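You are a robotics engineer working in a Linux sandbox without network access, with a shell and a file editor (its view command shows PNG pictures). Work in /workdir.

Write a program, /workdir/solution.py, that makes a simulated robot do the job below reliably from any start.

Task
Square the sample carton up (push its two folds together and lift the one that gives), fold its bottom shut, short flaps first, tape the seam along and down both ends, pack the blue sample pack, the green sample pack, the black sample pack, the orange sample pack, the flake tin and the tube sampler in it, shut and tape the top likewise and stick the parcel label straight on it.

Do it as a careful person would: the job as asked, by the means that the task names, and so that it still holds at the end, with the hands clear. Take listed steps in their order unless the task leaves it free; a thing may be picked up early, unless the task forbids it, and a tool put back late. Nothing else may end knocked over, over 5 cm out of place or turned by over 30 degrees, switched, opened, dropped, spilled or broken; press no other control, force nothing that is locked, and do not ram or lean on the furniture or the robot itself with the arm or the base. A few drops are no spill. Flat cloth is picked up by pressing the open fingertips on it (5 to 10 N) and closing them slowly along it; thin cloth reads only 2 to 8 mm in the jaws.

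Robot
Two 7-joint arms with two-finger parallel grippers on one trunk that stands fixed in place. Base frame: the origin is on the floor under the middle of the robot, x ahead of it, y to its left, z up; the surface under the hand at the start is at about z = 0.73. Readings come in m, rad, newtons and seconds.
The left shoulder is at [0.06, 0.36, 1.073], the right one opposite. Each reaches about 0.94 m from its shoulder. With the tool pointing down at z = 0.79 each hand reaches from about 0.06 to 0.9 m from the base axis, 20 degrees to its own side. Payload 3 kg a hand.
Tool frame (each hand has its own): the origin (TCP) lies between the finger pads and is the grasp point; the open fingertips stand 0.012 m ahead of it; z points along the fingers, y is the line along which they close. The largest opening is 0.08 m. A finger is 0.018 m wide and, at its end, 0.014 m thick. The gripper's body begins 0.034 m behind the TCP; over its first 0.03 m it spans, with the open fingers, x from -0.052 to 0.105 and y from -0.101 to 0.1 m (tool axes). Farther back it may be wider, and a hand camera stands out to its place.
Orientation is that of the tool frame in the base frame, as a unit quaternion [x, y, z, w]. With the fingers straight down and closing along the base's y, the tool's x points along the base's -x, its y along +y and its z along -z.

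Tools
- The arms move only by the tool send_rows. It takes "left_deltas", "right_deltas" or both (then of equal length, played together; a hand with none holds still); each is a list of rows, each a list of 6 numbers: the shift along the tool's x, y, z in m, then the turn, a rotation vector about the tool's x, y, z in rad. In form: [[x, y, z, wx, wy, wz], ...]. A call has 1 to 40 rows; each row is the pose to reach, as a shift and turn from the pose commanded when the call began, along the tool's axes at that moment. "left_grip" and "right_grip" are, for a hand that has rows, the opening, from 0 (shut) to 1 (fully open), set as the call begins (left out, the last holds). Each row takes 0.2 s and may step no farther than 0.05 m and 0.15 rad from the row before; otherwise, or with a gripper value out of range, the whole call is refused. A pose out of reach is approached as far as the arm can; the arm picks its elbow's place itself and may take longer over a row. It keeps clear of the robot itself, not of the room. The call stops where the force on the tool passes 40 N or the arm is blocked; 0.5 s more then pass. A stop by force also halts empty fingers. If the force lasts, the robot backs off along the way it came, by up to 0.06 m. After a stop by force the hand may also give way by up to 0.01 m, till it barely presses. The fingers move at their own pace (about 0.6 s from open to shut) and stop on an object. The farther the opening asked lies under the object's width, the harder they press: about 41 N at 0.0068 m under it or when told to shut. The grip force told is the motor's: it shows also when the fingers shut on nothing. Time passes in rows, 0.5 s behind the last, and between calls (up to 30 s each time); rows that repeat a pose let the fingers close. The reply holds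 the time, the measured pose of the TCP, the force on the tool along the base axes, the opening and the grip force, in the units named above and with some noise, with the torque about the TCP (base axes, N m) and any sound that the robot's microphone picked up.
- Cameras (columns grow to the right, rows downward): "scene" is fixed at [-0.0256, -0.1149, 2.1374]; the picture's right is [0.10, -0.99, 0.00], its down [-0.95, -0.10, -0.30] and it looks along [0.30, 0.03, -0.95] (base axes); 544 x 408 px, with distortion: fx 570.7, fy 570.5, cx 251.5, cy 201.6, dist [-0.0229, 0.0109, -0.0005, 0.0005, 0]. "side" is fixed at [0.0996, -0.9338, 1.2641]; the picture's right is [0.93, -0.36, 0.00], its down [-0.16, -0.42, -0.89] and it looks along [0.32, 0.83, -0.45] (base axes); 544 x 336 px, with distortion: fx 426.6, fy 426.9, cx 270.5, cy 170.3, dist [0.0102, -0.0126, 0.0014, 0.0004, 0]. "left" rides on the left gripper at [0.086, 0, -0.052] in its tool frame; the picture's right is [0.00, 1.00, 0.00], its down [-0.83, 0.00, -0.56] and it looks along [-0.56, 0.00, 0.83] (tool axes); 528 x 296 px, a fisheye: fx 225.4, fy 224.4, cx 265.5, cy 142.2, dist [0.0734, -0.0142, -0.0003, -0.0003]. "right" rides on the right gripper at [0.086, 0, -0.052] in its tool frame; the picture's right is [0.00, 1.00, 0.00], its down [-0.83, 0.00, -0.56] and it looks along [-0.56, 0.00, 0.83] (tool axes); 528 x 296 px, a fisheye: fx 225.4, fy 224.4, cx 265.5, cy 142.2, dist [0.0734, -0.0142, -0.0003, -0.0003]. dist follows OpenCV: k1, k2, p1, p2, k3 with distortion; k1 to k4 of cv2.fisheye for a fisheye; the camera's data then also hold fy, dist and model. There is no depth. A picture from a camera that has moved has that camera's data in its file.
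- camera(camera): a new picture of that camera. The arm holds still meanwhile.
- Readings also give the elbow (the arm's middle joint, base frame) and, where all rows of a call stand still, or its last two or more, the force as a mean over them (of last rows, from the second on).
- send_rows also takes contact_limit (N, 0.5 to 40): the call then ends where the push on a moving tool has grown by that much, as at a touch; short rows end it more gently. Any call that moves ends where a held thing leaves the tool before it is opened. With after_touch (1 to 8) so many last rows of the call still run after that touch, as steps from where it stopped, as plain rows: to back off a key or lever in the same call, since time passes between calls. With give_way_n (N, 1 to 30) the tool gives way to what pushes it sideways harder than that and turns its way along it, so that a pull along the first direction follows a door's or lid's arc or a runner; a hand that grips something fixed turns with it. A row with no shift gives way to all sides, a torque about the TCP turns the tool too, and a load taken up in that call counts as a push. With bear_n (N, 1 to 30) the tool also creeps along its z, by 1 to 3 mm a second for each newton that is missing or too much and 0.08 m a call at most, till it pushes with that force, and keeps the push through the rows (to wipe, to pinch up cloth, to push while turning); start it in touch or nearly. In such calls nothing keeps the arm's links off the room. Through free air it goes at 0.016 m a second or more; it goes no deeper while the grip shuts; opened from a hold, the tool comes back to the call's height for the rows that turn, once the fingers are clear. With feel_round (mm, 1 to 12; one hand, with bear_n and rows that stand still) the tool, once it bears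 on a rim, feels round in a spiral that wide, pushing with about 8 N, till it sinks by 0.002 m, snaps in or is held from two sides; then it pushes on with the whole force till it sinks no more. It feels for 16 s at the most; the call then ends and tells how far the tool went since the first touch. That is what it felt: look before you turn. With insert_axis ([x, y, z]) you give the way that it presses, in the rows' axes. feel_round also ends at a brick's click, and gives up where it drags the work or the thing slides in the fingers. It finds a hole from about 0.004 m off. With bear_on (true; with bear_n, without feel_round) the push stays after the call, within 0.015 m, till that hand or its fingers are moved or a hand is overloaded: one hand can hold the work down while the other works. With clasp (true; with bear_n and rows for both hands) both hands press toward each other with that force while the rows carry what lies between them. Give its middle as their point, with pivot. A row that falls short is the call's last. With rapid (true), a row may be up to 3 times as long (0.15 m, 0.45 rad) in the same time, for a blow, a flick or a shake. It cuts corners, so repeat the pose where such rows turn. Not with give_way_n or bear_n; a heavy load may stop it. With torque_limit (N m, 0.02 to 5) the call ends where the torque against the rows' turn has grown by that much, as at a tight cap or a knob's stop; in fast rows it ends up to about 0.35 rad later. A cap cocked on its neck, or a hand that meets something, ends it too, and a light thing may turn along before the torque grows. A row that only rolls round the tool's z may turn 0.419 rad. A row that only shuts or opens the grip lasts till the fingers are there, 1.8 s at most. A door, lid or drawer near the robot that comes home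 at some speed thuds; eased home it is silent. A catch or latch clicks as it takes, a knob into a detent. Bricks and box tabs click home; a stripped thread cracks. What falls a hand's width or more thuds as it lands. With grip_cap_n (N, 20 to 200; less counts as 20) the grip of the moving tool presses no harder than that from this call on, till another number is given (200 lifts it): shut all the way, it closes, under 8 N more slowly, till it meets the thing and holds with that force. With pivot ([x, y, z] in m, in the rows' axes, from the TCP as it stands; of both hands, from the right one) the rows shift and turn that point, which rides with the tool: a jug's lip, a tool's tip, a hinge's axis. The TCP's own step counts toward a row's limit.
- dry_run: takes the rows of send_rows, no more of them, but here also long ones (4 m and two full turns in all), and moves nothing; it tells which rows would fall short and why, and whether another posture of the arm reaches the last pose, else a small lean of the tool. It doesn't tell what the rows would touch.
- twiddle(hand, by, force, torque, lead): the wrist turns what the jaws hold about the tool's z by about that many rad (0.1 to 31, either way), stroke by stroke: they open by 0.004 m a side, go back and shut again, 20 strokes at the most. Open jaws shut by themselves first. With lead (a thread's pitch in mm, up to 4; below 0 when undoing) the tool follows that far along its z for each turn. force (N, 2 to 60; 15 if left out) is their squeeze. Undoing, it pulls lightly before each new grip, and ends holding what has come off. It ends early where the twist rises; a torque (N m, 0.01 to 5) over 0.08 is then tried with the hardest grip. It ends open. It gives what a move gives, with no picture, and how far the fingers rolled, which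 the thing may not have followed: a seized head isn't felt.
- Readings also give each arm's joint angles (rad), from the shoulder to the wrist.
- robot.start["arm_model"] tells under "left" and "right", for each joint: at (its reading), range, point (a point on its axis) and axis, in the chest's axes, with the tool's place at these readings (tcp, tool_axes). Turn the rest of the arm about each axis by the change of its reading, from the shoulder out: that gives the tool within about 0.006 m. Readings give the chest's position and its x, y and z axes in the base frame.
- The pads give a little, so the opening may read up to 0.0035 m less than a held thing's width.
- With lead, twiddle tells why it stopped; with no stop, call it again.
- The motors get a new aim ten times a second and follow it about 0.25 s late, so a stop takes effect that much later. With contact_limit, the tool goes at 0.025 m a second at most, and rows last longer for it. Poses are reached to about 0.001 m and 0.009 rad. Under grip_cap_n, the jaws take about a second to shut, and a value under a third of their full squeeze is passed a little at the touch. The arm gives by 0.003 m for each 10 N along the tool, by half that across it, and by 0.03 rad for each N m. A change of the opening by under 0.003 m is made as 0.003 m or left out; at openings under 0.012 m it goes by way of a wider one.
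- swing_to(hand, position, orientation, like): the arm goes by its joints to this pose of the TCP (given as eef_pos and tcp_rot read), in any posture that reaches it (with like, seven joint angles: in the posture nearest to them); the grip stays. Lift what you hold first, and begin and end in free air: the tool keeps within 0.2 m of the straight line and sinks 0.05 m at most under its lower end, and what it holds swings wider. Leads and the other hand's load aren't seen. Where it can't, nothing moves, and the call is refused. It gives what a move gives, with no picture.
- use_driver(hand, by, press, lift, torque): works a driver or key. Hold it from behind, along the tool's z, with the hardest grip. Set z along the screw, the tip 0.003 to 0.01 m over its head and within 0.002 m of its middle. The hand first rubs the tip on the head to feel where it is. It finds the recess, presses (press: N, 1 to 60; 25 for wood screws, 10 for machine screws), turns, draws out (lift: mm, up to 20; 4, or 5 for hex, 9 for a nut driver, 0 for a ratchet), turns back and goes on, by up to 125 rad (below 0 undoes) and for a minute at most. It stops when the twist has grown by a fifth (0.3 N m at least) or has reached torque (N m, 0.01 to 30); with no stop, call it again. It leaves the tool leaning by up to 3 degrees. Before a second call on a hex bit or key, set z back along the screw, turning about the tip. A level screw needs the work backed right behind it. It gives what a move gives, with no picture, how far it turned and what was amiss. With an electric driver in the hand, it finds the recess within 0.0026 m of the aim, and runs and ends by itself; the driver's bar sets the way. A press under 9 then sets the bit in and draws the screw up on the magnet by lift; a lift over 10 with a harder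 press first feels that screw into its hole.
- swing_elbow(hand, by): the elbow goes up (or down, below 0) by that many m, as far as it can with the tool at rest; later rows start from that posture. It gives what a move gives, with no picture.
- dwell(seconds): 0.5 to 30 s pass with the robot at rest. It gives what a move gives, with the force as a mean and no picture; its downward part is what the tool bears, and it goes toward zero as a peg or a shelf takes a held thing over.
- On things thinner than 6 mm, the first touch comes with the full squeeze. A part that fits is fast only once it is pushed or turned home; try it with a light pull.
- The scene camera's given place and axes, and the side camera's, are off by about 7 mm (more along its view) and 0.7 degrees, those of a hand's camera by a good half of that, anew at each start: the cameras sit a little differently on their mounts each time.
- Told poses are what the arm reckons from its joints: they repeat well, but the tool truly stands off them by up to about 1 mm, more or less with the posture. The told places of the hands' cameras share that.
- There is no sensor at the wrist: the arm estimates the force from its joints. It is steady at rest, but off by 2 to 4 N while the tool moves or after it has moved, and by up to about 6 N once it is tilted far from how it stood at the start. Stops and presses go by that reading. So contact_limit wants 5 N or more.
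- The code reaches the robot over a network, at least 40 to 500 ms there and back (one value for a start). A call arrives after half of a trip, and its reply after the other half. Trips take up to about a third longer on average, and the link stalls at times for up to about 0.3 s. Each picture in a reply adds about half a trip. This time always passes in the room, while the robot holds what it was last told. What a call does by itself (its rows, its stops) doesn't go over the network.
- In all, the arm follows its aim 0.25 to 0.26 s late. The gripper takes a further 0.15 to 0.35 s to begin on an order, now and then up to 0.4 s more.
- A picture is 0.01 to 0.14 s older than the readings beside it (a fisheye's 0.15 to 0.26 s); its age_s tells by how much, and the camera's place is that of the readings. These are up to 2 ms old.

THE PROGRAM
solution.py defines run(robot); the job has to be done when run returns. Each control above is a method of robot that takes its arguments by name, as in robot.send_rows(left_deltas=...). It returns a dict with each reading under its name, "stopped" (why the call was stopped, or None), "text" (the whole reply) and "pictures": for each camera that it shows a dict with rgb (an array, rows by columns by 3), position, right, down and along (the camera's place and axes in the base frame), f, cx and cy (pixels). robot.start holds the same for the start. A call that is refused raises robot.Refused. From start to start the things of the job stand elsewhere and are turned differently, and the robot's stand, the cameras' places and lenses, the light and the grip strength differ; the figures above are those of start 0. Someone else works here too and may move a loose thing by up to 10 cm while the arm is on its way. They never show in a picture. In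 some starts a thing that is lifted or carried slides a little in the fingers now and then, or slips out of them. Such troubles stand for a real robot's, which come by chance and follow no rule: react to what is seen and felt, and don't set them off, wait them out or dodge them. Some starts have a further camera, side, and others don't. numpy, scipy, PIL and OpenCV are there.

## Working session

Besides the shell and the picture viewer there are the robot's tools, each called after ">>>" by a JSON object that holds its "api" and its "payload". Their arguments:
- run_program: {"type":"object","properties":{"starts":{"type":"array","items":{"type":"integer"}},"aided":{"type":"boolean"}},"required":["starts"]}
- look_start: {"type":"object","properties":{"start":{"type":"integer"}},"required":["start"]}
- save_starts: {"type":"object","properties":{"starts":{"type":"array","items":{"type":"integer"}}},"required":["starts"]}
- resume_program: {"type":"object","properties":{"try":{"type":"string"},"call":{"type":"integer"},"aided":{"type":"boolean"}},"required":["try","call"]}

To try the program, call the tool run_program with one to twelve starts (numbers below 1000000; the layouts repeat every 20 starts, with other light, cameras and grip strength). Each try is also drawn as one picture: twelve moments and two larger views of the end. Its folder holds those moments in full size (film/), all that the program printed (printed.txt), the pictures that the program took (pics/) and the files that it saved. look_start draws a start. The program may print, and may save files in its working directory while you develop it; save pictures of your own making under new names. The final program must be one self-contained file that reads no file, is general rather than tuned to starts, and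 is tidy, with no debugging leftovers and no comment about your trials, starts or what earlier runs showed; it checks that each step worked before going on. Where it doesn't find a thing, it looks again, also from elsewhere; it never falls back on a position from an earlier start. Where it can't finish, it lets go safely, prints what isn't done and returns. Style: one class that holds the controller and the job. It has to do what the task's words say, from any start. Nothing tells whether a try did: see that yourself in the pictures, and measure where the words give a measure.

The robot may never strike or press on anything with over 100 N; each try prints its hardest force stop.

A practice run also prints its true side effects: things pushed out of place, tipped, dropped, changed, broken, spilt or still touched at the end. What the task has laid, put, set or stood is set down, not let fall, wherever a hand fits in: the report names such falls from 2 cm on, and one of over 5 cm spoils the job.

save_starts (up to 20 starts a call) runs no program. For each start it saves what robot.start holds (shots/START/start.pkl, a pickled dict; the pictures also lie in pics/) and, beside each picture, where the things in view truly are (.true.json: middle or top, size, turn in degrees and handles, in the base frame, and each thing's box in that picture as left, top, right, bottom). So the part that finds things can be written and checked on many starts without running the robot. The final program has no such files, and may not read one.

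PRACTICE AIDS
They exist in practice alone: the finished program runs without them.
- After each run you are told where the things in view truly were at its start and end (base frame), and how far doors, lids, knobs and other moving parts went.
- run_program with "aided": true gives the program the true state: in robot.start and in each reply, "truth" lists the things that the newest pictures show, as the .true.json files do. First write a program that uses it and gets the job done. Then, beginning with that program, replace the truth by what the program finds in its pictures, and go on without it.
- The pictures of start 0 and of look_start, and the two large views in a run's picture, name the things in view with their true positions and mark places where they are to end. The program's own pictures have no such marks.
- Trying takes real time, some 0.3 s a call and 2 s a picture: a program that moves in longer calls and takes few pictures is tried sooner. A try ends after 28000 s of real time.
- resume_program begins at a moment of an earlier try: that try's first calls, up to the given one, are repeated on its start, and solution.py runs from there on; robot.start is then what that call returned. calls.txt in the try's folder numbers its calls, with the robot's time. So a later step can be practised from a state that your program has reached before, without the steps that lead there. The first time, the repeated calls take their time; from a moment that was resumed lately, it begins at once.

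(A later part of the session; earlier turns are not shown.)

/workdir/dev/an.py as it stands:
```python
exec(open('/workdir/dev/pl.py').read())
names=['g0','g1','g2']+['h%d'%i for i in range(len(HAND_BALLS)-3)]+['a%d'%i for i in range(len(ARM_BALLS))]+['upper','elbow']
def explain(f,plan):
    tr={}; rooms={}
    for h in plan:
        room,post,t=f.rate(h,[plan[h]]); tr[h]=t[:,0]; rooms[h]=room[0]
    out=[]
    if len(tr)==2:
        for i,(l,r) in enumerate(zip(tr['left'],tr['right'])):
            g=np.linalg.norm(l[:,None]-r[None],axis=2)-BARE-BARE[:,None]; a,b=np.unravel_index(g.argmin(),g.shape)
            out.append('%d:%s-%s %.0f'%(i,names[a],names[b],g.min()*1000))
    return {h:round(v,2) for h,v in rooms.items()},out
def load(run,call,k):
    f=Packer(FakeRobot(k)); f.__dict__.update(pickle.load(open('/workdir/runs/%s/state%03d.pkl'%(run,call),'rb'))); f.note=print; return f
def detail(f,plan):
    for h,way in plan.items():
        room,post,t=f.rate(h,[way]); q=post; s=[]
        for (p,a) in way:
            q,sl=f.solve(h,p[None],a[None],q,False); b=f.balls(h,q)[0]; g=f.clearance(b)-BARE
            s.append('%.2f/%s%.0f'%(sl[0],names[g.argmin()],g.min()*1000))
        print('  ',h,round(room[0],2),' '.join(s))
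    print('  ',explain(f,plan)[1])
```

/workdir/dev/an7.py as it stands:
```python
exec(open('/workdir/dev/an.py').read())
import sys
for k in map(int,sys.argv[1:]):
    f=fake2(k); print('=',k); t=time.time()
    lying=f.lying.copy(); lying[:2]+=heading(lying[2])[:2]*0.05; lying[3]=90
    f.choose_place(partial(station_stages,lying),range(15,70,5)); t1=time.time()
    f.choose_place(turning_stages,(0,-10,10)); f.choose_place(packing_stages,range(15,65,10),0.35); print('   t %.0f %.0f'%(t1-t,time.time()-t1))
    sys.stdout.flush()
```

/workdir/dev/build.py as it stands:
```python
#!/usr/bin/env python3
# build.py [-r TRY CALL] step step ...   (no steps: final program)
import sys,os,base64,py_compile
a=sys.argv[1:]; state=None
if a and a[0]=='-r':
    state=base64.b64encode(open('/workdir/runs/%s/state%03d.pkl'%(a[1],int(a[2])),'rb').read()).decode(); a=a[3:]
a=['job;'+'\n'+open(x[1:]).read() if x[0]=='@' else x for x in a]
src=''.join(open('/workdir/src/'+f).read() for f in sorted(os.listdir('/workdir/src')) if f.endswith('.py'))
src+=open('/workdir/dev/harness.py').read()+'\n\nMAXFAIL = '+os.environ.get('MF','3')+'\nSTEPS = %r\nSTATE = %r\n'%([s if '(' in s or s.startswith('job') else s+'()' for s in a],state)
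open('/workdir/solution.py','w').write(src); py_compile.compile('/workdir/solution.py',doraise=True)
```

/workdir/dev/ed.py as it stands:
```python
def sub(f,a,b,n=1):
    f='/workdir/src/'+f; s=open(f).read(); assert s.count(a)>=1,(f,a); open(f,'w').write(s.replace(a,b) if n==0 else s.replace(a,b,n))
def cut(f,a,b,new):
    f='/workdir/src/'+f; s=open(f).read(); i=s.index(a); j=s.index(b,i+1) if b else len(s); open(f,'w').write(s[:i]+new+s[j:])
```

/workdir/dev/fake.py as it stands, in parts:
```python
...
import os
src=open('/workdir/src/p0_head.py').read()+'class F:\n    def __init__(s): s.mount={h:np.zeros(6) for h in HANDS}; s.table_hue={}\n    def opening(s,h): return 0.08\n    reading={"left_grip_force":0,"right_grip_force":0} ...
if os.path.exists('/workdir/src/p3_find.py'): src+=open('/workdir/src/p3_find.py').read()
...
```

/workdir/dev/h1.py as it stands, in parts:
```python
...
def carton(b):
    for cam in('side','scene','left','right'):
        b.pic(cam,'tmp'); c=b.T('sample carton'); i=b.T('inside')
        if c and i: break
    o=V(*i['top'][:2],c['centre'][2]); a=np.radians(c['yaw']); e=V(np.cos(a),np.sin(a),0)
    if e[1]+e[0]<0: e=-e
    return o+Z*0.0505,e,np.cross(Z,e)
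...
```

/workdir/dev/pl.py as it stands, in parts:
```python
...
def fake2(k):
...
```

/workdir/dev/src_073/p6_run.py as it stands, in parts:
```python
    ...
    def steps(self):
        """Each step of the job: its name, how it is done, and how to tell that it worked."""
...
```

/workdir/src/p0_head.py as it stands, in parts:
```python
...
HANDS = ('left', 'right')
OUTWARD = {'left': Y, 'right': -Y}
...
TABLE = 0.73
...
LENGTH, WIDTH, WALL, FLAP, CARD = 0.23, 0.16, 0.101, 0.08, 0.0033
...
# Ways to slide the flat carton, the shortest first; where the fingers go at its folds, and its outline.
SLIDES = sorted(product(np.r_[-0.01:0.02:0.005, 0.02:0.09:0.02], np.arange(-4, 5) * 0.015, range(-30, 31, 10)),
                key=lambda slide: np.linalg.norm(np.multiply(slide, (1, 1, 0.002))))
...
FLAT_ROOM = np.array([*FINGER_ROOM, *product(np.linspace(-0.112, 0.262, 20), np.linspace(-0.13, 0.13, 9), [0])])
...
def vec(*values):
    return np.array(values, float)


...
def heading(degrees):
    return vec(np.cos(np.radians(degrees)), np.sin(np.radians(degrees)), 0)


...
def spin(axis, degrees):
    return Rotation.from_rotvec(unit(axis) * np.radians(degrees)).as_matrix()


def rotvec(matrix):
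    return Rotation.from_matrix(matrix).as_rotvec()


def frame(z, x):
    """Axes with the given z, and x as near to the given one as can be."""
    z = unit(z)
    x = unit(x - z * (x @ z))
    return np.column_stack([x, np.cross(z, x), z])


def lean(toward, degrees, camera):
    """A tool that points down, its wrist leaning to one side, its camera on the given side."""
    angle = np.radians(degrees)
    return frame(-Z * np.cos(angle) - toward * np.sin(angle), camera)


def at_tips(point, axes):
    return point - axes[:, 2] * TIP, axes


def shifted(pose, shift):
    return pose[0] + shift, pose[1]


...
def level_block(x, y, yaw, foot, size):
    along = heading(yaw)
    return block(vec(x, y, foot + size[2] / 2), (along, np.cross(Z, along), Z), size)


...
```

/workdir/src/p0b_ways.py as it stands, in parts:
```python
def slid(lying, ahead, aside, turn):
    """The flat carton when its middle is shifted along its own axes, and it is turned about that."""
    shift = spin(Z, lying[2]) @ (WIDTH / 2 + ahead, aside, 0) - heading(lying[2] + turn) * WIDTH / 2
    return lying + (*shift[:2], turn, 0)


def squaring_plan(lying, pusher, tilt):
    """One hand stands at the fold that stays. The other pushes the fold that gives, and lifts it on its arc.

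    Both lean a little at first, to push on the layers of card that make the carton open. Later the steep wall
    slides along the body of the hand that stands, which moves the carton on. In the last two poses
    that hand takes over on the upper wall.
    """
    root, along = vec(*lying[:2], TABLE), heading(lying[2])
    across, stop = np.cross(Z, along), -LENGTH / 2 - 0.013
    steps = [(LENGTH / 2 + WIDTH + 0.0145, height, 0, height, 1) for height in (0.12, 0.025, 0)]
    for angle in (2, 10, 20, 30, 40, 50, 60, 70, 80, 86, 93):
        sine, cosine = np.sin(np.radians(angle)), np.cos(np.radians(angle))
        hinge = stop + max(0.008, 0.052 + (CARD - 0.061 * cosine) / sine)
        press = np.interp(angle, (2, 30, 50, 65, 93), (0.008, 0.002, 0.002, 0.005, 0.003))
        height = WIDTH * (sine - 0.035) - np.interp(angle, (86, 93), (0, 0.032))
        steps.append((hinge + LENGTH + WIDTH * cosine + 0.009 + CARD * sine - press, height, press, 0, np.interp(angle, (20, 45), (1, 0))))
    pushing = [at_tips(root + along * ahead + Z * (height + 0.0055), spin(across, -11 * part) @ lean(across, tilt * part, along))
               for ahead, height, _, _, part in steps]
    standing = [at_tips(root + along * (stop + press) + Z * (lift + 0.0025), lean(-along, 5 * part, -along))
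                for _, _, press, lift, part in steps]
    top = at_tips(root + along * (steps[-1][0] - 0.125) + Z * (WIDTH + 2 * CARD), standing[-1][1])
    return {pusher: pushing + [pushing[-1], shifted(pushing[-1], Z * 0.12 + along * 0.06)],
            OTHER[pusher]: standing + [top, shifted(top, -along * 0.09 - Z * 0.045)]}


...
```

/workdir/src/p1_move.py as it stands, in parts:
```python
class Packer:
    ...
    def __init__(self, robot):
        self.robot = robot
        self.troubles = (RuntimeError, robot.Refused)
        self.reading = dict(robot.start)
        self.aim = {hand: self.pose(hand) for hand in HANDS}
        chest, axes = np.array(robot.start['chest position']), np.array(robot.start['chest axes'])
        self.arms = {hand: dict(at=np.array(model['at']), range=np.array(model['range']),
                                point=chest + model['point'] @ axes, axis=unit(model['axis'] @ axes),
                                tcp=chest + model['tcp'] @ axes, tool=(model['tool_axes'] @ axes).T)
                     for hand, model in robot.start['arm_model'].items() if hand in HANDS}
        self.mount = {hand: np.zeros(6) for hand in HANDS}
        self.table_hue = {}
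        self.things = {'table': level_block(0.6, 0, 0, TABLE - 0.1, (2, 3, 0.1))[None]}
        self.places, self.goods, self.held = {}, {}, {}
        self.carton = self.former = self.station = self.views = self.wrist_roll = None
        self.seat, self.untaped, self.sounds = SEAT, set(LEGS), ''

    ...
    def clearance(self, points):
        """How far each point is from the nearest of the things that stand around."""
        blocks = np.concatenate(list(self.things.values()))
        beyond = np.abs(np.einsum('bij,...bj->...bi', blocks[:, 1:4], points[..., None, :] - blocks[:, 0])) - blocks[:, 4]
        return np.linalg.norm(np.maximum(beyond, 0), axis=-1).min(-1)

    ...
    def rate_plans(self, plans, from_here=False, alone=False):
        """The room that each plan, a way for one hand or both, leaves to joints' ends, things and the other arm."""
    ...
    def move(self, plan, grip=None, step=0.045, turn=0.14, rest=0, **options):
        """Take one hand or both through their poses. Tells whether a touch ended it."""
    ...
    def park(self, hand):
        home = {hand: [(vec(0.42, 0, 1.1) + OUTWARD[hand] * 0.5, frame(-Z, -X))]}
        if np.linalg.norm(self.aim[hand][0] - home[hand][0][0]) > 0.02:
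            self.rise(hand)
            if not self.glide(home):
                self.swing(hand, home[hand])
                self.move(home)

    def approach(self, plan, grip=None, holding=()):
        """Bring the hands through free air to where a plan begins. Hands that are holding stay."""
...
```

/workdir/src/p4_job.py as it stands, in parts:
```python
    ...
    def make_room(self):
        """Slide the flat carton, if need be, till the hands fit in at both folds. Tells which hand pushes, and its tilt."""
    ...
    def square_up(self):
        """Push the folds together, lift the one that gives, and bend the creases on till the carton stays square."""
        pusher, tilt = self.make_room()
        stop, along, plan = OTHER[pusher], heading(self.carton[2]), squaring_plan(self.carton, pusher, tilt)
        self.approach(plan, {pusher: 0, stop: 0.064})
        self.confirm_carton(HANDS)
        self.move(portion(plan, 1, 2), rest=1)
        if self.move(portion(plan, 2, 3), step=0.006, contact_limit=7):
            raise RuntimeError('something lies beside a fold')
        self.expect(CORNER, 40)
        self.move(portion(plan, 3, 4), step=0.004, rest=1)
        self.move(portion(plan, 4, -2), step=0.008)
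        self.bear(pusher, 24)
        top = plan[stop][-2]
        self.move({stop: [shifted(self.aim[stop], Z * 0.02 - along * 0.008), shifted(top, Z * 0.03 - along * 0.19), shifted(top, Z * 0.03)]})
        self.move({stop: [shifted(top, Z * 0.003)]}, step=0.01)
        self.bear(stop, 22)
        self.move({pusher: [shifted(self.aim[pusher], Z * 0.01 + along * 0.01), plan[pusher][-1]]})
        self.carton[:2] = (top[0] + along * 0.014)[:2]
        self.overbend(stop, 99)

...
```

```bash
cd /workdir; python3 - <<'E'
exec(open('/workdir/dev/ed.py').read())
sub('p0b_ways.py',"Z * (WIDTH + 2 * CARD), standing[-1][1])","Z * (WIDTH + 2 * CARD + 0.002), lean(-along, 15, -along))")
sub('p4_job.py',"self.carton[:2] = (top[0] + along * 0.014)[:2]","self.carton[:2] = (top[0] + along * 0.017)[:2]")
E
cat > /tmp/t.py <<'E'
exec(open('/workdir/dev/an.py').read())
for k in (4,0,2,3,5,6,8,9,12,13,15,17,18):
    f=fake2(k) if k!=4 else load('074_start4',9,4); print('==',k,f.carton,end=' '); t=time.time()
    def drag(goal): print('   DRAG',goal,end=' '); f.carton=goal
    f.drag=drag; f.note=lambda *a:print(a[-1][0].round(2),end=' ')
    try:
        r=f.make_room(); print(r,'%.0fs'%(time.time()-t))
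        if k in(4,6,9): detail(f,{h:w[2::4]+w[13::2] for h,w in squaring_plan(f.carton,*r).items()})
    except RuntimeError as e: print(e)
E
python3 /tmp/t.py
```

```text
== 4 [   0.521   -0.127 -182.017    2.   ] -0.43 0.23    DRAG [   0.438   -0.067 -162.017    2.   ] 0.23 ('left', 12) 12s
   left 1.0 0.70/h032 0.65/h0115 0.59/h0191 0.68/h0173 0.68/h0173 0.52/h0273
   right 1.0 0.87/h1333 0.89/h1338 0.91/h1346 0.65/h6187 0.96/h1345 0.86/h13132
   ['0:a4-elbow 93', '1:h16-a4 68', '2:h16-a4 22', '3:h16-a0 -8', '4:h16-a4 -3', '5:h16-a4 11']
== 0 [  0.381   0.001 -91.      2.   ] 0.55    DRAG [  0.368  -0.019 -71.      2.   ] 0.55 ('right', 12) 1s
== 2 [  0.38   0.   -90.     2.  ] 0.23    DRAG [  0.35   -0.005 -90.      2.   ] 0.23 ('right', -12) 1s
== 3 [  0.492   0.034 -91.      2.   ] 0.52    DRAG [  0.477   0.039 -91.      2.   ] 0.52 ('right', -12) 1s
== 5 [  0.396  -0.05  -84.      2.   ] 0.58    DRAG [  0.382  -0.053 -74.      2.   ] 0.58 ('right', 12) 1s
== 6 [  0.462  -0.043 -86.      2.   ] 0.43 ('right', 12) 0s
   right 0.43 0.61/h14 0.50/h077 0.42/h13158 0.44/h13147 0.44/h13147 0.47/h0252
   left 0.59 0.60/h69 0.61/h610 0.64/h612 0.84/h13175 0.64/h612 0.62/h13116
   ['0:a2-a2 244', '1:a2-a1 224', '2:a2-a1 181', '3:a1-a1 40', '4:a2-a1 161', '5:a1-a1 173']
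== 8 [  0.394  -0.003 -78.      2.   ] 0.46 ('right', 12) 0s
== 9 [  0.627   0.044 -91.      2.   ] 0.66 ('right', -12) 0s
   right 0.66 0.87/h111 0.90/h084 1.01/h0157 1.07/h13142 1.07/h13142 1.03/h0243
   left 0.66 0.99/h011 1.01/h013 1.02/h016 1.18/h13176 1.02/h015 1.03/h13116
   ['0:a1-h16 242', '1:a2-a1 230', '2:a2-a1 179', '3:a1-a1 40', '4:a2-a1 151', '5:a2-a1 170']
== 12 [   0.507    0.053 -103.       2.   ] 0.53 ('right', -12) 0s
== 13 [  0.479   0.118 -85.      2.   ] 0.58 ('right', 12) 0s
== 15 [  0.494   0.11  -89.      2.   ] 0.58    DRAG [  0.508   0.099 -99.      2.   ] 0.58 ('right', -12) 1s
== 17 [  0.611   0.047 -71.      2.   ] 0.58    DRAG [  0.595   0.047 -71.      2.   ] 0.27 ('right', 12) 1s
== 18 [  0.58   0.1  -90.     2.  ] 0.58 ('right', -12) 0s
```

```bash
cd /workdir; cat > /tmp/t.py <<'E'
exec(open('/workdir/dev/an.py').read())
f=load('074_start4',9,4); f.note=lambda *a:0
def gap(lying, points): return f.clearance(vec(*lying[:2], TABLE + 0.02) + points @ spin(Z, -lying[2])).min()
ch=lambda *v:{h:w[2::4]+w[13::2] for h,w in squaring_plan(*v).items()}
for turn in (-35,-30,-25,-20,-10,20,30,40):
    pl=[(slid(f.carton,a,b,turn),a,b) for a in np.arange(-0.02,0.11,0.02) for b in np.arange(-0.09,0.05,0.015)]
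    pl=[p for p in pl if gap(p[0],FLAT_ROOM)>0.003]
    if not pl: continue
    for pusher in HANDS:
        V=[(p[0],pusher,t) for p in pl for t in (12,-12)]
        r=f.rate_plans([ch(*v) for v in V],alone=True)[0]; v=V[r.argmax()]
        if r.max()>0: print(turn,len(pl),v,np.round(pl[r.argmax()//2][1:],3),r.max().round(2),(r>0.25).sum()); detail(f,ch(*v))
E
python3 /tmp/t.py
```

```text
20 39 (array([   0.438,   -0.067, -162.017,    2.   ]), 'left', -12) [ 0.08 -0.03] 0.23 0
   left 1.0 0.55/h632 0.65/h6115 0.62/h0191 0.71/h0173 0.71/h0173 0.53/h0273
   right 1.0 0.87/h1333 0.89/h1338 0.91/h1346 0.65/h6187 0.96/h1345 0.86/h13132
   ['0:a5-elbow 126', '1:h16-a4 84', '2:h16-a4 22', '3:h16-a0 -8', '4:h16-a4 -3', '5:h16-a4 11']
20 39 (array([   0.478,   -0.083, -162.017,    2.   ]), 'right', -12) [ 0.04  -0.015] 0.02 0
   right 0.09 0.09/h632 0.03/h6115 0.10/h0177 0.18/h0148 0.18/h0148 0.12/h0266
   left 0.2 0.83/h13-3 0.85/h132 0.86/h1310 1.09/h6180 0.86/h139 1.11/h1396
   ['0:a2-h16 150', '1:a2-h16 130', '2:a2-h14 97', '3:a1-h16 -14', '4:a2-h14 66', '5:a2-h14 110']
30 26 (array([   0.413,   -0.038, -152.017,    2.   ]), 'left', -12) [ 0.1   -0.045] 0.14 0
   left 1.0 0.55/h632 0.65/h6115 0.49/h0192 0.60/h0174 0.60/h0174 0.35/h0273
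   right 1.0 0.82/h036 0.84/h037 0.86/h040 0.65/h13201 0.91/h039 0.81/h0145
   ['0:a5-elbow 106', '1:h16-a4 77', '2:h16-elbow 13', '3:h16-a0 -11', '4:h16-a4 -11', '5:h16-a4 1']
30 26 (array([   0.493,   -0.056, -152.017,    2.   ]), 'right', -12) [ 0.02 -0.03] 0.16 0
   right 0.16 0.08/h632 0.05/h6115 0.13/h0162 0.22/h0140 0.22/h0140 0.16/h0254
   left 0.33 0.90/h131 0.91/h136 0.92/h1313 1.05/h13185 0.92/h1312 1.17/h1396
   ['0:a2-h16 155', '1:a2-h16 135', '2:a2-h14 102', '3:a1-h16 -9', '4:a2-h14 72', '5:a2-h15 116']
40 10 (array([   0.506,   -0.03 , -142.017,    2.   ]), 'right', 12) [ 0.    -0.045] 0.34 2
   right 0.34 0.12/h028 0.10/h077 0.20/h0154 0.29/h0134 0.29/h0134 0.22/h0246
   left 0.69 0.94/h1312 0.95/h1316 0.96/h1323 1.00/h13181 0.96/h1322 1.10/h13101
   ['0:a2-h16 200', '1:a2-h16 172', '2:a2-h14 124', '3:a1-h16 4', '4:a1-h12 95', '5:a1-h12 133']
```

```bash
cd /workdir; cat >> /tmp/t.py <<'E'
print('--')
for v in [(vec(0.438,-0.077,-202,2),'left',-12),(vec(0.511,-0.122,-212,2),'left',-12)]: detail(f,ch(*v))
E
python3 /tmp/t.py | sed -n '/^--/,$p'
```

```text
--
   left 0.83 0.35/h632 0.25/h689 0.35/h6167 0.44/h6152 0.44/h6152 0.36/h6260
   right 1.0 0.92/h1334 0.89/h1338 0.86/h1345 0.60/h6198 0.87/h1344 0.77/h13130
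   ['0:h16-a2 172', '1:h16-a2 142', '2:h14-a2 95', '3:h16-a1 -26', '4:h14-a2 67', '5:h15-a2 102']
   left 0.71 0.42/h612 0.42/h688 0.54/h6177 0.66/h6168 0.66/h6168 0.53/h6264
   right 0.7 1.03/h012 1.03/h015 0.99/h020 0.72/h13165 1.00/h019 0.90/h1394
   ['0:h16-a2 170', '1:h16-a2 141', '2:h14-a2 93', '3:h16-a1 -24', '4:h14-a2 64', '5:h15-a2 103']
```

```bash
cd /workdir; cat > /tmp/t.py <<'E'
exec(open('/workdir/dev/an.py').read())
f=load('074_start4',9,4); f.note=lambda *a:0
def gap(lying, points): return f.clearance(vec(*lying[:2], TABLE + 0.02) + points @ spin(Z, -lying[2])).min()
ch=lambda *v:{h:w[2::4]+w[13::2] for h,w in squaring_plan(*v).items()}
for turn in (30,40,45,50,60,70,80,90,100):
    pl=[(slid(f.carton,a,b,turn),a,b) for a in np.arange(-0.06,0.11,0.01) for b in np.arange(-0.12,0.05,0.01)]
    pl=[p for p in pl if gap(p[0],FLAT_ROOM)>0.003]
    if not pl: continue
    V=[(p[0],'right',t) for p in pl for t in (12,-12)]
    r=f.rate_plans([ch(*v) for v in V],alone=True)[0]; v=V[r.argmax()]
    print(turn,len(pl),v,np.round(pl[r.argmax()//2][1:],3),r.max().round(2),(r>0.25).sum(),gap(v[0],FLAT_ROOM).round(3))
    if r.max()>0.2: detail(f,ch(*v))
E
python3 /tmp/t.py
```

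```text
30 71 (array([   0.473,   -0.046, -152.017,    2.   ]), 'right', -12) [ 0.04 -0.04] 0.18 0 0.02
40 27 (array([   0.506,   -0.035, -142.017,    2.   ]), 'right', 12) [ 0.   -0.04] 0.31 3 0.009
   right 0.31 0.11/h023 0.09/h075 0.19/h0152 0.28/h0133 0.28/h0133 0.22/h0245
   left 0.68 0.94/h1311 0.95/h1316 0.96/h1323 1.01/h13181 0.96/h1322 1.11/h13100
   ['0:a2-h16 201', '1:a2-h16 173', '2:a2-h14 125', '3:a1-h16 5', '4:a1-h12 96', '5:a1-h12 134']
45 14 (array([   0.471,   -0.039, -137.017,    2.   ]), 'right', 12) [ 0.03 -0.03] 0.11 0 0.01
50 4 (array([   0.456,   -0.034, -132.017,    2.   ]), 'right', 12) [ 0.04 -0.03] 0.08 0 0.003
70 1 (array([   0.372,   -0.027, -112.017,    2.   ]), 'right', 12) [ 0.1  -0.02] -2.0 0 0.003
```

```bash
cd /workdir; python3 - <<'E'
exec(open('/workdir/dev/ed.py').read())
sub('p0b_ways.py',"    top = at_tips(root + along * (steps[-1][0] - 0.125) + Z * (WIDTH + 2 * CARD + 0.002), lean(-along, 15, -along))","""    apart = spin(along, 15 * round(along[0]) * OUTWARD[pusher][1])
    top = at_tips(root + along * (steps[-1][0] - 0.125) + Z * (WIDTH + 2 * CARD + 0.003), apart @ lean(-along, 15, -along))""")
sub('p0b_ways.py',"    that hand takes over on the upper wall.","    that hand takes over on the upper wall, leaning away from the other arm.")
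sub('p4_job.py',"self.move({stop: [shifted(top, Z * 0.003)]}, step=0.01)","self.move({stop: [shifted(top, Z * 0.003)]}, 0 if round(along[0]) else None, 0.006)")
sub('p0_head.py',"np.arange(-4, 5) * 0.015, range(-30, 31, 10))","np.arange(-6, 7) * 0.015, range(-30, 31, 10))")
E
cat > /tmp/t.py <<'E'
exec(open('/workdir/dev/an.py').read())
for k in (4,):
    f=fake2(k) if k!=4 else load('074_start4',9,4); print('==',k,f.carton,end=' '); t=time.time()
    def drag(goal): print('   DRAG',goal,end=' '); f.carton=goal
    f.drag=drag; f.note=lambda *a:print(a[-1][0].round(2),end=' ')
    try:
        r=f.make_room(); print(r,'%.0fs'%(time.time()-t))
        if k in(4,6,9): detail(f,{h:w[2::4]+w[13::2] for h,w in squaring_plan(f.carton,*r).items()})
    except RuntimeError as e: print(e)
E
python3 /tmp/t.py
```

```text
== 4 [   0.521   -0.127 -182.017    2.   ] -0.43 0.52    DRAG [   0.44    -0.11  -172.017    2.   ] 0.52 ('left', 12) 12s
   left 1.0 0.77/h032 0.74/h0115 0.73/h0184 0.78/h0168 0.78/h0168 0.68/h0272
   right 0.93 0.83/h1319 0.84/h1325 0.86/h1333 0.50/h6144 0.95/h1331 0.60/h13118
   ['0:a4-elbow 103', '1:h16-a4 78', '2:h16-a4 27', '3:h16-a1 1', '4:h16-a4 6', '5:h16-a4 45']
```

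```bash
cd /workdir; cat > dev/x4.py <<'E'
job.park('right')
job.approach({'left':[(vec(0.45,0.0,1.0),frame(-Z,-X))]})
place,axes=job.aim['left']
for yaw in (180,0):
  for z in (0.75,0.9):
    for y in (-0.2,-0.1,0,0.1):
        A=frame(-Z,heading(yaw if yaw else 60))
        rows=[np.r_[(vec(x,y,z)-place)@axes,rotvec(axes.T@A)].tolist() for x in np.arange(0.3,0.04,-0.01)]
        t=job.robot.dry_run(left_deltas=rows)['text']
        print(yaw,z,y,t[:200].replace('\n',' '))
E
python3 dev/build.py @dev/x4.py; (for i in $(seq 1 40); do ps aux --sort=-%cpu | head -4 | cut -c1-160; sleep 2; done > /tmp/ps.log 2>&1 &)
```

```text
(no output)
```

>>> {"api": "run_program", "payload": {"starts": [4], "aided": true}}

```text
start 4: the program ran to its end; ended at 8 s after 19 calls; force stops 0; side effects: none; picture: runs/075_start4/film.png
truly, at the start (base frame, m): sample carton middle [0.516, -0.125, 0.732], turned 178.0 degrees; sample pack middle [0.309, 0.193, 0.752], turned 3.0 degrees; sample carton inside top [0.518, -0.08, 0.813], turned 178.0 degrees; sample pack middle [0.396, 0.198, 0.752], turned 3.0 degrees; sample pack middle [0.484, 0.203, 0.752], turned 3.0 degrees; sample pack middle [0.572, 0.208, 0.752], turned 3.0 degrees; flake tin middle [0.354, 0.317, 0.753], turned -87.0 degrees; tube sampler middle [0.503, 0.326, 0.757], turned -87.0 degrees; parcel label middle [0.439, -0.508, 0.805], turned -93.0 degrees; sample carton left top flap middle [0.548, -0.214, 0.738], turned to 0.0 degrees (shut 90.0, open 0.0); sample carton left wall middle [0.551, -0.126, 0.738], turned to 2.0 degrees (shut 90.0, open 0.0); sample board middle [0.437, 0.252, 0.735], turned -87.0 degrees; sample carton front top flap middle [0.513, -0.216,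 0.732], turned to 0.0 degrees (shut 90.0, open 0.0); sample carton left bottom flap middle [0.554, -0.039, 0.738], turned to 0.0 degrees (shut 90.0, open 0.0); carton leaflet middle [0.777, 0.061, 0.863], turned -93.0 degrees; muslin middle [0.613, 0.49, 0.752], its own corners [[0.62, 0.526, 0.731], [0.713, 0.522, 0.75], [0.549, 0.49, 0.772], [0.479, 0.506, 0.735]], 20% lying open
truly, at the end (base frame, m): sample carton middle [0.516, -0.125, 0.732], turned 178.0 degrees; sample pack middle [0.309, 0.193, 0.752], turned 3.0 degrees; sample carton inside top [0.518, -0.08, 0.813], turned 178.0 degrees; sample pack middle [0.396, 0.198, 0.752], turned 3.0 degrees; sample pack middle [0.484, 0.203, 0.752], turned 3.0 degrees; sample pack middle [0.572, 0.208, 0.752], turned 3.0 degrees; flake tin middle [0.354, 0.317, 0.753], turned -87.0 degrees; tube sampler middle [0.503, 0.326, 0.757], turned -87.0 degrees; parcel label middle [0.439, -0.508, 0.805], turned -93.0 degrees; sample carton back bottom flap middle [0.36, -0.028, 0.741], turned to 0.0 degrees (shut 90.0, open 0.0); sample carton front bottom flap middle [0.52, -0.034, 0.732], turned to 0.0 degrees (shut 90.0, open 0.0); sample carton left bottom flap middle [0.554, -0.039, 0.738], turned to 0.0 degrees (shut 90.0, open 0.0); sample carton right bottom flap middle [0.325, -0.031, 0.735], turned to -0.0 degrees (shut 90.0, open 0.0); sample carton back wall middle [0.357, -0.119, 0.741], turned to 178.0 degrees (shut 90.0, open 0.0); sample carton left wall middle [0.551, -0.126, 0.738], turned to 2.0 degrees (shut 90.0, open 0.0); label feeder middle [0.465, -0.509, 0.767], turned -93.0 degrees
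truly, parts that move: sample carton left top flap turns from 90 (shut) to 0 (open) degrees: 0 at the start, 0 to 0 on the way, 0 at the end; sample carton left wall turns from 90 (shut) to 0 (open) degrees: 2 at the start, 2 to 2 on the way, 2 at the end; sample carton front top flap turns from 90 (shut) to 0 (open) degrees: 0 at the start, 0 to 0 on the way, 0 at the end; sample carton left bottom flap turns from 90 (shut) to 0 (open) degrees: 0 at the start, 0 to 0 on the way, 0 at the end; sample carton front bottom flap turns from 90 (shut) to 0 (open) degrees: 0 at the start, 0 to 0 on the way, 0 at the end; sample carton back bottom flap turns from 90 (shut) to 0 (open) degrees: 0 at the start, 0 to 0 on the way, 0 at the end; sample carton right bottom flap turns from 90 (shut) to 0 (open) degrees: -0 at the start, -0 to -0 on the way, -0 at the end; sample carton back wall turns from 90 (shut) to 0 (open) degrees: 178 at the start, 178 to 178 on the way, 178 at the end
180 0.75 -0.2 left hand would fall short: row 14, 15, 16, 17, 18, 19, 20, 21, 22, 23, 24, 25, 26 (row 14: the arm would meet the robot's body; short by 0.004 m and 0.0 rad; no clear posture reaches the last pose fr
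180 0.75 -0.1 left hand would fall short: row 14, 15, 16, 17, 18, 19, 20, 21, 22, 23, 24, 25, 26 (row 14: the arm would meet the robot's body; short by 0.004 m and 0.0 rad; no clear posture reaches the last pose fr
180 0.75 0 left hand would fall short: row 14, 15, 16, 17, 18, 19, 20, 21, 22, 23, 24, 25, 26 (row 14: the arm would meet the robot's body; short by 0.004 m and 0.0 rad; no clear posture reaches the last pose fr
180 0.75 0.1 left hand would fall short: row 15, 16, 17, 18, 19, 20, 21, 22, 23, 24, 25, 26 (row 15: the arm would meet the robot's body; short by 0.013 m and 0.0 rad; no clear posture reaches the last pose from h
180 0.9 -0.2 left hand would fall short: row 18, 19, 20, 21, 22, 23, 24, 25, 26 (row 18: the arm would meet the other arm; short by 0.011 m and 0.0 rad; no clear posture reaches the last pose from here; it does wi
180 0.9 -0.1 every row is in reach
180 0.9 0 every row is in reach
180 0.9 0.1 every row is in reach
0 0.75 -0.2 left hand would fall short: row 10, 11, 12, 13, 14, 15, 16, 17, 18, 19, 20, 21, 22, 23, 24, 25, 26 (row 10: the arm would meet the robot's body; short by 0.006 m and 0.0 rad; no clear posture reaches 
0 0.75 -0.1 left hand would fall short: row 10, 11, 12, 13, 14, 15, 16, 17, 18, 19, 20, 21, 22, 23, 24, 25, 26 (row 10: the arm would meet the robot's body; short by 0.006 m and 0.0 rad; no clear posture reaches 
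0 0.75 0 left hand would fall short: row 10, 11, 12, 13, 14, 15, 16, 17, 18, 19, 20, 21, 22, 23, 24, 25, 26 (row 10: the arm would meet the robot's body; short by 0.006 m and 0.0 rad; no clear posture reaches 
0 0.75 0.1 left hand would fall short: row 10, 11, 12, 13, 14, 15, 16, 17, 18, 19, 20, 21, 22, 23, 24, 25, 26 (row 10: the arm would meet the robot's body; short by 0.005 m and 0.0 rad; no clear posture reaches 
0 0.9 -0.2 left hand would fall short: row 18, 19, 20, 21, 22, 23, 24, 25, 26 (row 18: the arm would meet the other arm; short by 0.011 m and 0.0 rad; no clear posture reaches the last pose from here; it does wi
0 0.9 -0.1 every row is in reach
0 0.9 0 every row is in reach
0 0.9 0.1 every row is in reach
done: call 3 t=6
```

```bash
sort -k3 -n -r /tmp/ps.log | head -4
```

```text
(no output)
```

```bash
cd /workdir; python3 - <<'E'
exec(open('/workdir/dev/ed.py').read())
sub('p1_move.py',"self.things = {'table': level_block(0.6, 0, 0, TABLE - 0.1, (2, 3, 0.1))[None]}","""self.things = {'table': level_block(0.6, 0, 0, TABLE - 0.1, (2, 3, 0.1))[None],
                       'stand': level_block(0, 0, 0, TABLE, (0.35, 1, 0.025))[None]}""")
E
python3 /tmp/t.py; (python3 dev/an7.py 5 2 > /tmp/a.log &  python3 dev/an7.py 8 0 17 > /tmp/b.log; wait); cat /tmp/a.log /tmp/b.log
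```

```text
== 4 [   0.521   -0.127 -182.017    2.   ] -0.43 0.52    DRAG [   0.44    -0.11  -172.017    2.   ] 0.52 ('left', 12) 13s
   left 1.0 0.77/h032 0.74/h0115 0.73/h0184 0.78/h0168 0.78/h0168 0.68/h0272
   right 0.93 0.83/h1319 0.84/h1325 0.86/h1333 0.50/h6144 0.95/h1331 0.60/h13118
   ['0:a4-elbow 103', '1:h16-a4 78', '2:h16-a4 27', '3:h16-a1 1', '4:h16-a4 6', '5:h16-a4 45']
= 5
places 385 (array([ 0.354, -0.189,  0.73 ]), 50) [0.9 0.9 1.  1.  1.  0.3 1.  1.  0.3 1.  0.5 0.7]
places 105 (array([ 0.404, -0.139,  0.73 ]), -10) [0.6 1.  0.5]
places 85 (array([ 0.379, -0.189,  0.73 ]), 25) [0.8 1.  1.  1. ]
   t 13 3
= 2
places 297 (array([ 0.346, -0.024,  0.73 ]), 55) [0.9 0.9 1.  1.  0.9 0.5 0.2 1.  0.4 0.3 0.1 1. ]
places 81 (array([ 0.371, -0.099,  0.73 ]), -10) [0.4 1.  0.4]
places 45 (array([ 0.321, -0.099,  0.73 ]), 25) [1.  0.8 1.  1. ]
   t 8 2
= 8
places 396 (array([ 0.381, -0.028,  0.73 ]), 50) [1.  1.  1.  1.  0.9 0.6 0.4 1.  0.4 0.2 0.3 0.8]
places 108 (array([ 0.431, -0.078,  0.73 ]), 10) [0.7 0.5 1. ]
places 90 (array([ 0.331, -0.078,  0.73 ]), 35) [1. 1. 1. 1.]
   t 17 3
= 0
places 330 (array([ 0.359, -0.106,  0.73 ]), 50) [1.  1.  1.  1.  0.9 0.2 0.9 1.  0.5 0.8 0.1 1. ]
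places 90 (array([ 0.434, -0.106,  0.73 ]), 10) [0.4 0.4 1. ]
places 60 (array([ 0.309, -0.106,  0.73 ]), 35) [0.9 0.9 1.  1. ]
   t 12 2
= 17
places 330 (array([ 0.563, -0.038,  0.73 ]), 20) [0.9 0.9 1.  1.  1.  0.8 1.  1.  0.9 1.  1.  1. ]
places 90 (array([ 0.613, -0.038,  0.73 ]), -10) [0.8 0.8 1. ]
places 60 (array([ 0.563, -0.038,  0.73 ]), 25) [1. 1. 1. 1.]
   t 5 2
```

```bash
cd /workdir; sed -i "s/print('==',k,f.carton,end=' ');/f.things['stand']=fake2(0).things['stand']; &/" /tmp/t.py; python3 /tmp/t.py
```

```text
== 4 [   0.521   -0.127 -182.017    2.   ] -0.43 0.35    DRAG [   0.494   -0.026 -152.017    2.   ] 0.27 ('right', 12) 13s
   right 0.27 0.08/h032 0.09/h0115 0.20/h0174 0.28/h0154 0.28/h0154 0.22/h0261
   left 0.35 0.93/h131 0.94/h136 0.95/h1314 0.79/h0174 0.95/h1313 0.94/h13102
   ['0:a2-h16 176', '1:a2-h16 148', '2:a2-h14 98', '3:a1-h16 -1', '4:a2-h14 70', '5:a1-h12 127']
```

```bash
cd /workdir
cat > dev/sum.sh <<'E'
#!/bin/bash
n=${1:-$(ls /workdir/runs | tail -1 | cut -d_ -f1)}
for d in /workdir/runs/${n}_*; do echo "## $(basename $d) $(grep '^==== end' $d/log.txt | tail -1 | cut -c9-70) $(stat -c %y $d/log.txt | cut -c12-16)"; grep "TROUBLE\|NOT WORKED\|FAILED\|REFUSED" $d/log.txt | grep -v "^FAILED SystemExit" | sed 's/ (the readings.*//; s/; the commanded.*//' | cut -c1-150; done
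E
chmod +x dev/sum.sh; MF=2 python3 dev/build.py 0-19
```

```text
(no output)
```

>>> {"api": "run_program", "payload": {"starts": [1,2,4,5,7,8,10,11,14,16,17,19], "aided": true}}

```text
start 1: the program ran to its end; ended at 164 s after 67 calls; force stops 0; side effects: none; picture: runs/076_start1/film.png
truly, at the start (base frame, m): sample carton middle [0.449, 0.003, 0.732], turned -93.0 degrees; sample pack middle [0.306, 0.204, 0.752], turned 0.0 degrees; sample carton inside top [0.405, 0.005, 0.813], turned -93.0 degrees; sample pack middle [0.394, 0.203, 0.752], turned 0.0 degrees; sample pack middle [0.482, 0.203, 0.752], turned 0.0 degrees; sample pack middle [0.57, 0.203, 0.752], turned 0.0 degrees; flake tin middle [0.358, 0.326, 0.753], turned -90.0 degrees; tube sampler middle [0.508, 0.325, 0.757], turned -90.0 degrees; parcel label middle [0.39, -0.509, 0.805], turned -98.0 degrees; muslin middle [0.613, 0.49, 0.752], its own corners [[0.62, 0.526, 0.731], [0.713, 0.522, 0.75], [0.549, 0.49, 0.772], [0.479, 0.506, 0.735]], 20% lying open; sample carton back wall middle [0.441, -0.157, 0.741], turned to 178.0 degrees (shut 90.0, open 0.0); sample carton back top flap middle [0.532, -0.162, 0.741], turned to 0.0 degrees (shut 90.0, open 0.0); sample carton left wall middle [0.451, 0.038, 0.738], turned to 2.0 degrees (shut 90.0, open 0.0); sample carton front top flap middle [0.54, -0.002, 0.732], turned to 0.0 degrees (shut 90.0, open 0.0); sample carton left top flap middle [0.538, 0.033, 0.738], turned to 0.0 degrees (shut 90.0, open 0.0); sample carton back bottom flap middle [0.35, -0.153, 0.741], turned to 0.0 degrees (shut 90.0, open 0.0)
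truly, at the end (base frame, m): sample carton middle [0.436, -0.058, 0.732], turned -94.0 degrees; sample pack middle [0.306, 0.204, 0.752], turned 0.0 degrees; sample carton inside top [0.392, -0.055, 0.813], turned -94.0 degrees; sample pack middle [0.394, 0.203, 0.752], turned 0.0 degrees; sample pack middle [0.482, 0.203, 0.752], turned 0.0 degrees; sample pack middle [0.57, 0.203, 0.752], turned 0.0 degrees; flake tin middle [0.358, 0.326, 0.753], turned -90.0 degrees; tube sampler middle [0.508, 0.325, 0.757], turned -90.0 degrees; parcel label middle [0.39, -0.509, 0.805], turned -98.0 degrees; sample carton back bottom flap middle [0.346, -0.044, 0.895], turned to 0.0 degrees (shut 90.0, open 0.0); sample carton back wall middle [0.437, -0.05, 0.895], turned to 87.2 degrees (shut 90.0, open 0.0); sample carton left bottom flap middle [0.357, 0.069, 0.813], turned to -0.0 degrees (shut 90.0, open 0.0); sample carton right bottom flap middle [0.342, -0.165, 0.813], turned to 0.0 degrees (shut 90.0, open 0.0); sample carton left wall middle [0.444, 0.063, 0.813], turned to 92.8 degrees (shut 90.0, open 0.0); sample carton back top flap middle [0.528, -0.056, 0.895], turned to 0.0 degrees (shut 90.0, open 0.0); sample carton right wall middle [0.429, -0.17, 0.814], turned to 92.8 degrees (shut 90.0, open 0.0)
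truly, parts that move: sample carton back wall turns from 90 (shut) to 0 (open) degrees: 178 at the start, 45 to 178 on the way, 87.2 at the end; sample carton back top flap turns from 90 (shut) to 0 (open) degrees: 0 at the start, 0 to 0 on the way, 0 at the end; sample carton left wall turns from 90 (shut) to 0 (open) degrees: 2 at the start, 2 to 135.1 on the way, 92.8 at the end; sample carton front top flap turns from 90 (shut) to 0 (open) degrees: 0 at the start, 0 to 0.2 on the way, 0.2 at the end; sample carton left top flap turns from 90 (shut) to 0 (open) degrees: 0 at the start, 0 to 0 on the way, -0 at the end; sample carton back bottom flap turns from 90 (shut) to 0 (open) degrees: 0 at the start, 0 to 0 on the way, 0 at the end; sample carton left bottom flap turns from 90 (shut) to 0 (open) degrees: 0 at the start, 0 to 0 on the way, -0 at the end; sample carton right wall turns from 90 (shut) to 0 (open) degrees: 2 at the start, 2 to 135.1 on the way, 92.8 at the end
Trouble in standing it up: the carton has been moved
Trouble in standing it up: the carton has been moved
Trouble in standing it up: the carton has been moved
CRASH SystemExit('too many troubles') [('attempt', 1653), ('attempt', 1621), ('back_off', 1657)]
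FAILED 2 standing it up call 67

start 2: the program ran to its end; ended at 232 s after 98 calls; force stops 0; side effects: none; picture: runs/076_start2/film.png
truly, at the start (base frame, m): sample carton middle [0.38, 0.0, 0.732], turned -90.0 degrees; sample pack middle [0.266, 0.194, 0.752], turned 2.0 degrees; sample carton inside top [0.335, 0.0, 0.813], turned -90.0 degrees; sample pack middle [0.354, 0.197, 0.752], turned 2.0 degrees; sample pack middle [0.442, 0.201, 0.752], turned 2.0 degrees; sample pack middle [0.53, 0.204, 0.752], turned 2.0 degrees; flake tin middle [0.313, 0.318, 0.753], turned -88.0 degrees; tube sampler middle [0.463, 0.324, 0.757], turned -88.0 degrees; parcel label middle [0.447, -0.512, 0.805], turned -93.0 degrees; sample carton back top flap middle [0.471, -0.16, 0.741], turned to 0.0 degrees (shut 90.0, open 0.0); carton leaflet middle [0.716, 0.093, 0.863], turned -99.0 degrees; sample board middle [0.396, 0.251, 0.735], turned -88.0 degrees; sample carton front top flap middle [0.471, 0.0, 0.732], turned to 0.0 degrees (shut 90.0, open 0.0); sample carton left top flap middle [0.467, 0.035, 0.738], turned to 0.0 degrees (shut 90.0, open 0.0); sample carton back wall middle [0.38, -0.16, 0.741], turned to 178.0 degrees (shut 90.0, open 0.0); red tape gun middle [0.388, -0.342, 0.759], turned 3.0 degrees
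truly, at the end (base frame, m): sample carton middle [0.281, -0.015, 0.861], turned -125.0 degrees; sample pack middle [0.266, 0.194, 0.752], turned 2.0 degrees; sample carton inside top [0.348, -0.062, 0.906], turned -125.0 degrees; sample pack middle [0.354, 0.197, 0.752], turned 2.0 degrees; sample pack middle [0.442, 0.201, 0.752], turned 2.0 degrees; sample pack middle [0.53, 0.204, 0.752], turned 2.0 degrees; flake tin middle [0.313, 0.318, 0.753], turned -88.0 degrees; tube sampler middle [0.463, 0.324, 0.757], turned -88.0 degrees; parcel label middle [0.447, -0.512, 0.805], turned -93.0 degrees; sample carton right bottom flap middle [0.279, -0.161, 0.949], turned to 0.1 degrees (shut 90.0, open 0.0); sample carton front bottom flap middle [0.253, 0.004, 0.934], turned to -56.8 degrees (shut 90.0, open 0.0); sample carton left bottom flap middle [0.413, 0.03, 0.949], turned to -0.0 degrees (shut 90.0, open 0.0); sample carton right wall middle [0.279, -0.161, 0.861], turned to 87.1 degrees (shut 90.0, open 0.0); sample carton back bottom flap middle [0.439, -0.135, 0.935], turned to -56.2 degrees (shut 90.0, open 0.0); sample carton back wall middle [0.411, -0.115, 0.861], turned to 92.9 degrees (shut 90.0, open 0.0); sample carton left wall middle [0.413, 0.03, 0.861], turned to 87.1 degrees (shut 90.0, open 0.0)
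truly, parts that move: sample carton back top flap turns from 90 (shut) to 0 (open) degrees: 0 at the start, 0 to 0.3 on the way, 0.3 at the end; sample carton front top flap turns from 90 (shut) to 0 (open) degrees: 0 at the start, 0 to 0.2 on the way, 0.2 at the end; sample carton left top flap turns from 90 (shut) to 0 (open) degrees: 0 at the start, 0 to 0 on the way, -0 at the end; sample carton back wall turns from 90 (shut) to 0 (open) degrees: 178 at the start, 45 to 178 on the way, 92.9 at the end; sample carton left wall turns from 90 (shut) to 0 (open) degrees: 2 at the start, 2 to 135 on the way, 87.1 at the end; sample carton left bottom flap turns from 90 (shut) to 0 (open) degrees: 0 at the start, 0 to 0 on the way, -0 at the end; sample carton right wall turns from 90 (shut) to 0 (open) degrees: 2 at the start, 2 to 135 on the way, 87.1 at the end; sample carton right bottom flap turns from 90 (shut) to 0 (open) degrees: -0 at the start, -0 to 0.1 on the way, 0.1 at the end
Trouble in folding the short bottom flaps: a pose was out of reach
Trouble in folding the short bottom flaps: a pose was out of reach
Trouble in folding the short bottom flaps: a pose was out of reach
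CRASH SystemExit('too many troubles') [('attempt', 1653), ('attempt', 1621), ('back_off', 1657)]
FAILED 4 folding the short bottom flaps call 93

start 4: the program ran to its end; ended at 556 s after 232 calls; force stops 2, the hardest at 44 N; side effects: none; picture: runs/076_start4/film.png
truly, at the start (base frame, m): sample carton middle [0.516, -0.125, 0.732], turned 178.0 degrees; sample pack middle [0.309, 0.193, 0.752], turned 3.0 degrees; sample carton inside top [0.518, -0.08, 0.813], turned 178.0 degrees; sample pack middle [0.396, 0.198, 0.752], turned 3.0 degrees; sample pack middle [0.484, 0.203, 0.752], turned 3.0 degrees; sample pack middle [0.572, 0.208, 0.752], turned 3.0 degrees; flake tin middle [0.354, 0.317, 0.753], turned -87.0 degrees; tube sampler middle [0.503, 0.326, 0.757], turned -87.0 degrees; parcel label middle [0.439, -0.508, 0.805], turned -93.0 degrees; sample carton left top flap middle [0.548, -0.214, 0.738], turned to 0.0 degrees (shut 90.0, open 0.0); sample carton left wall middle [0.551, -0.126, 0.738], turned to 2.0 degrees (shut 90.0, open 0.0); sample board middle [0.437, 0.252, 0.735], turned -87.0 degrees; sample carton front top flap middle [0.513, -0.216, 0.732], turned to 0.0 degrees (shut 90.0, open 0.0); sample carton left bottom flap middle [0.554, -0.039, 0.738], turned to 0.0 degrees (shut 90.0, open 0.0); carton leaflet middle [0.777, 0.061, 0.863], turned -93.0 degrees; muslin middle [0.613, 0.49, 0.752], its own corners [[0.62, 0.526, 0.731], [0.713, 0.522, 0.75], [0.549, 0.49, 0.772], [0.479, 0.506, 0.735]], 20% lying open
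truly, at the end (base frame, m): sample carton middle [0.368, -0.021, 0.861], turned 172.0 degrees; sample pack middle [0.31, 0.194, 0.752], turned 4.0 degrees; sample carton inside top [0.356, -0.101, 0.906], turned 172.0 degrees; sample pack middle [0.398, 0.2, 0.752], turned 4.0 degrees; sample pack middle [0.485, 0.206, 0.752], turned 4.0 degrees; sample pack middle [0.573, 0.212, 0.752], turned 4.0 degrees; flake tin middle [0.353, 0.319, 0.753], turned -86.0 degrees; tube sampler middle [0.502, 0.329, 0.757], turned -86.0 degrees; parcel label middle [0.439, -0.508, 0.805], turned -93.0 degrees; sample carton front bottom flap middle [0.362, -0.061, 0.912], turned to 90.3 degrees (shut 90.0, open 0.0); sample carton back bottom flap middle [0.35, -0.142, 0.912], turned to 90.3 degrees (shut 90.0, open 0.0); sample carton right bottom flap middle [0.281, -0.09, 0.908], turned to 90.0 degrees (shut 90.0, open 0.0); sample carton back wall middle [0.344, -0.183, 0.861], turned to 90.1 degrees (shut 90.0, open 0.0); sample carton left bottom flap middle [0.431, -0.113, 0.908], turned to 90.0 degrees (shut 90.0, open 0.0); sample carton right wall middle [0.24, -0.085, 0.861], turned to 89.9 degrees (shut 90.0, open 0.0); sample carton left wall middle [0.472, -0.119, 0.861], turned to 89.9 degrees (shut 90.0, open 0.0)
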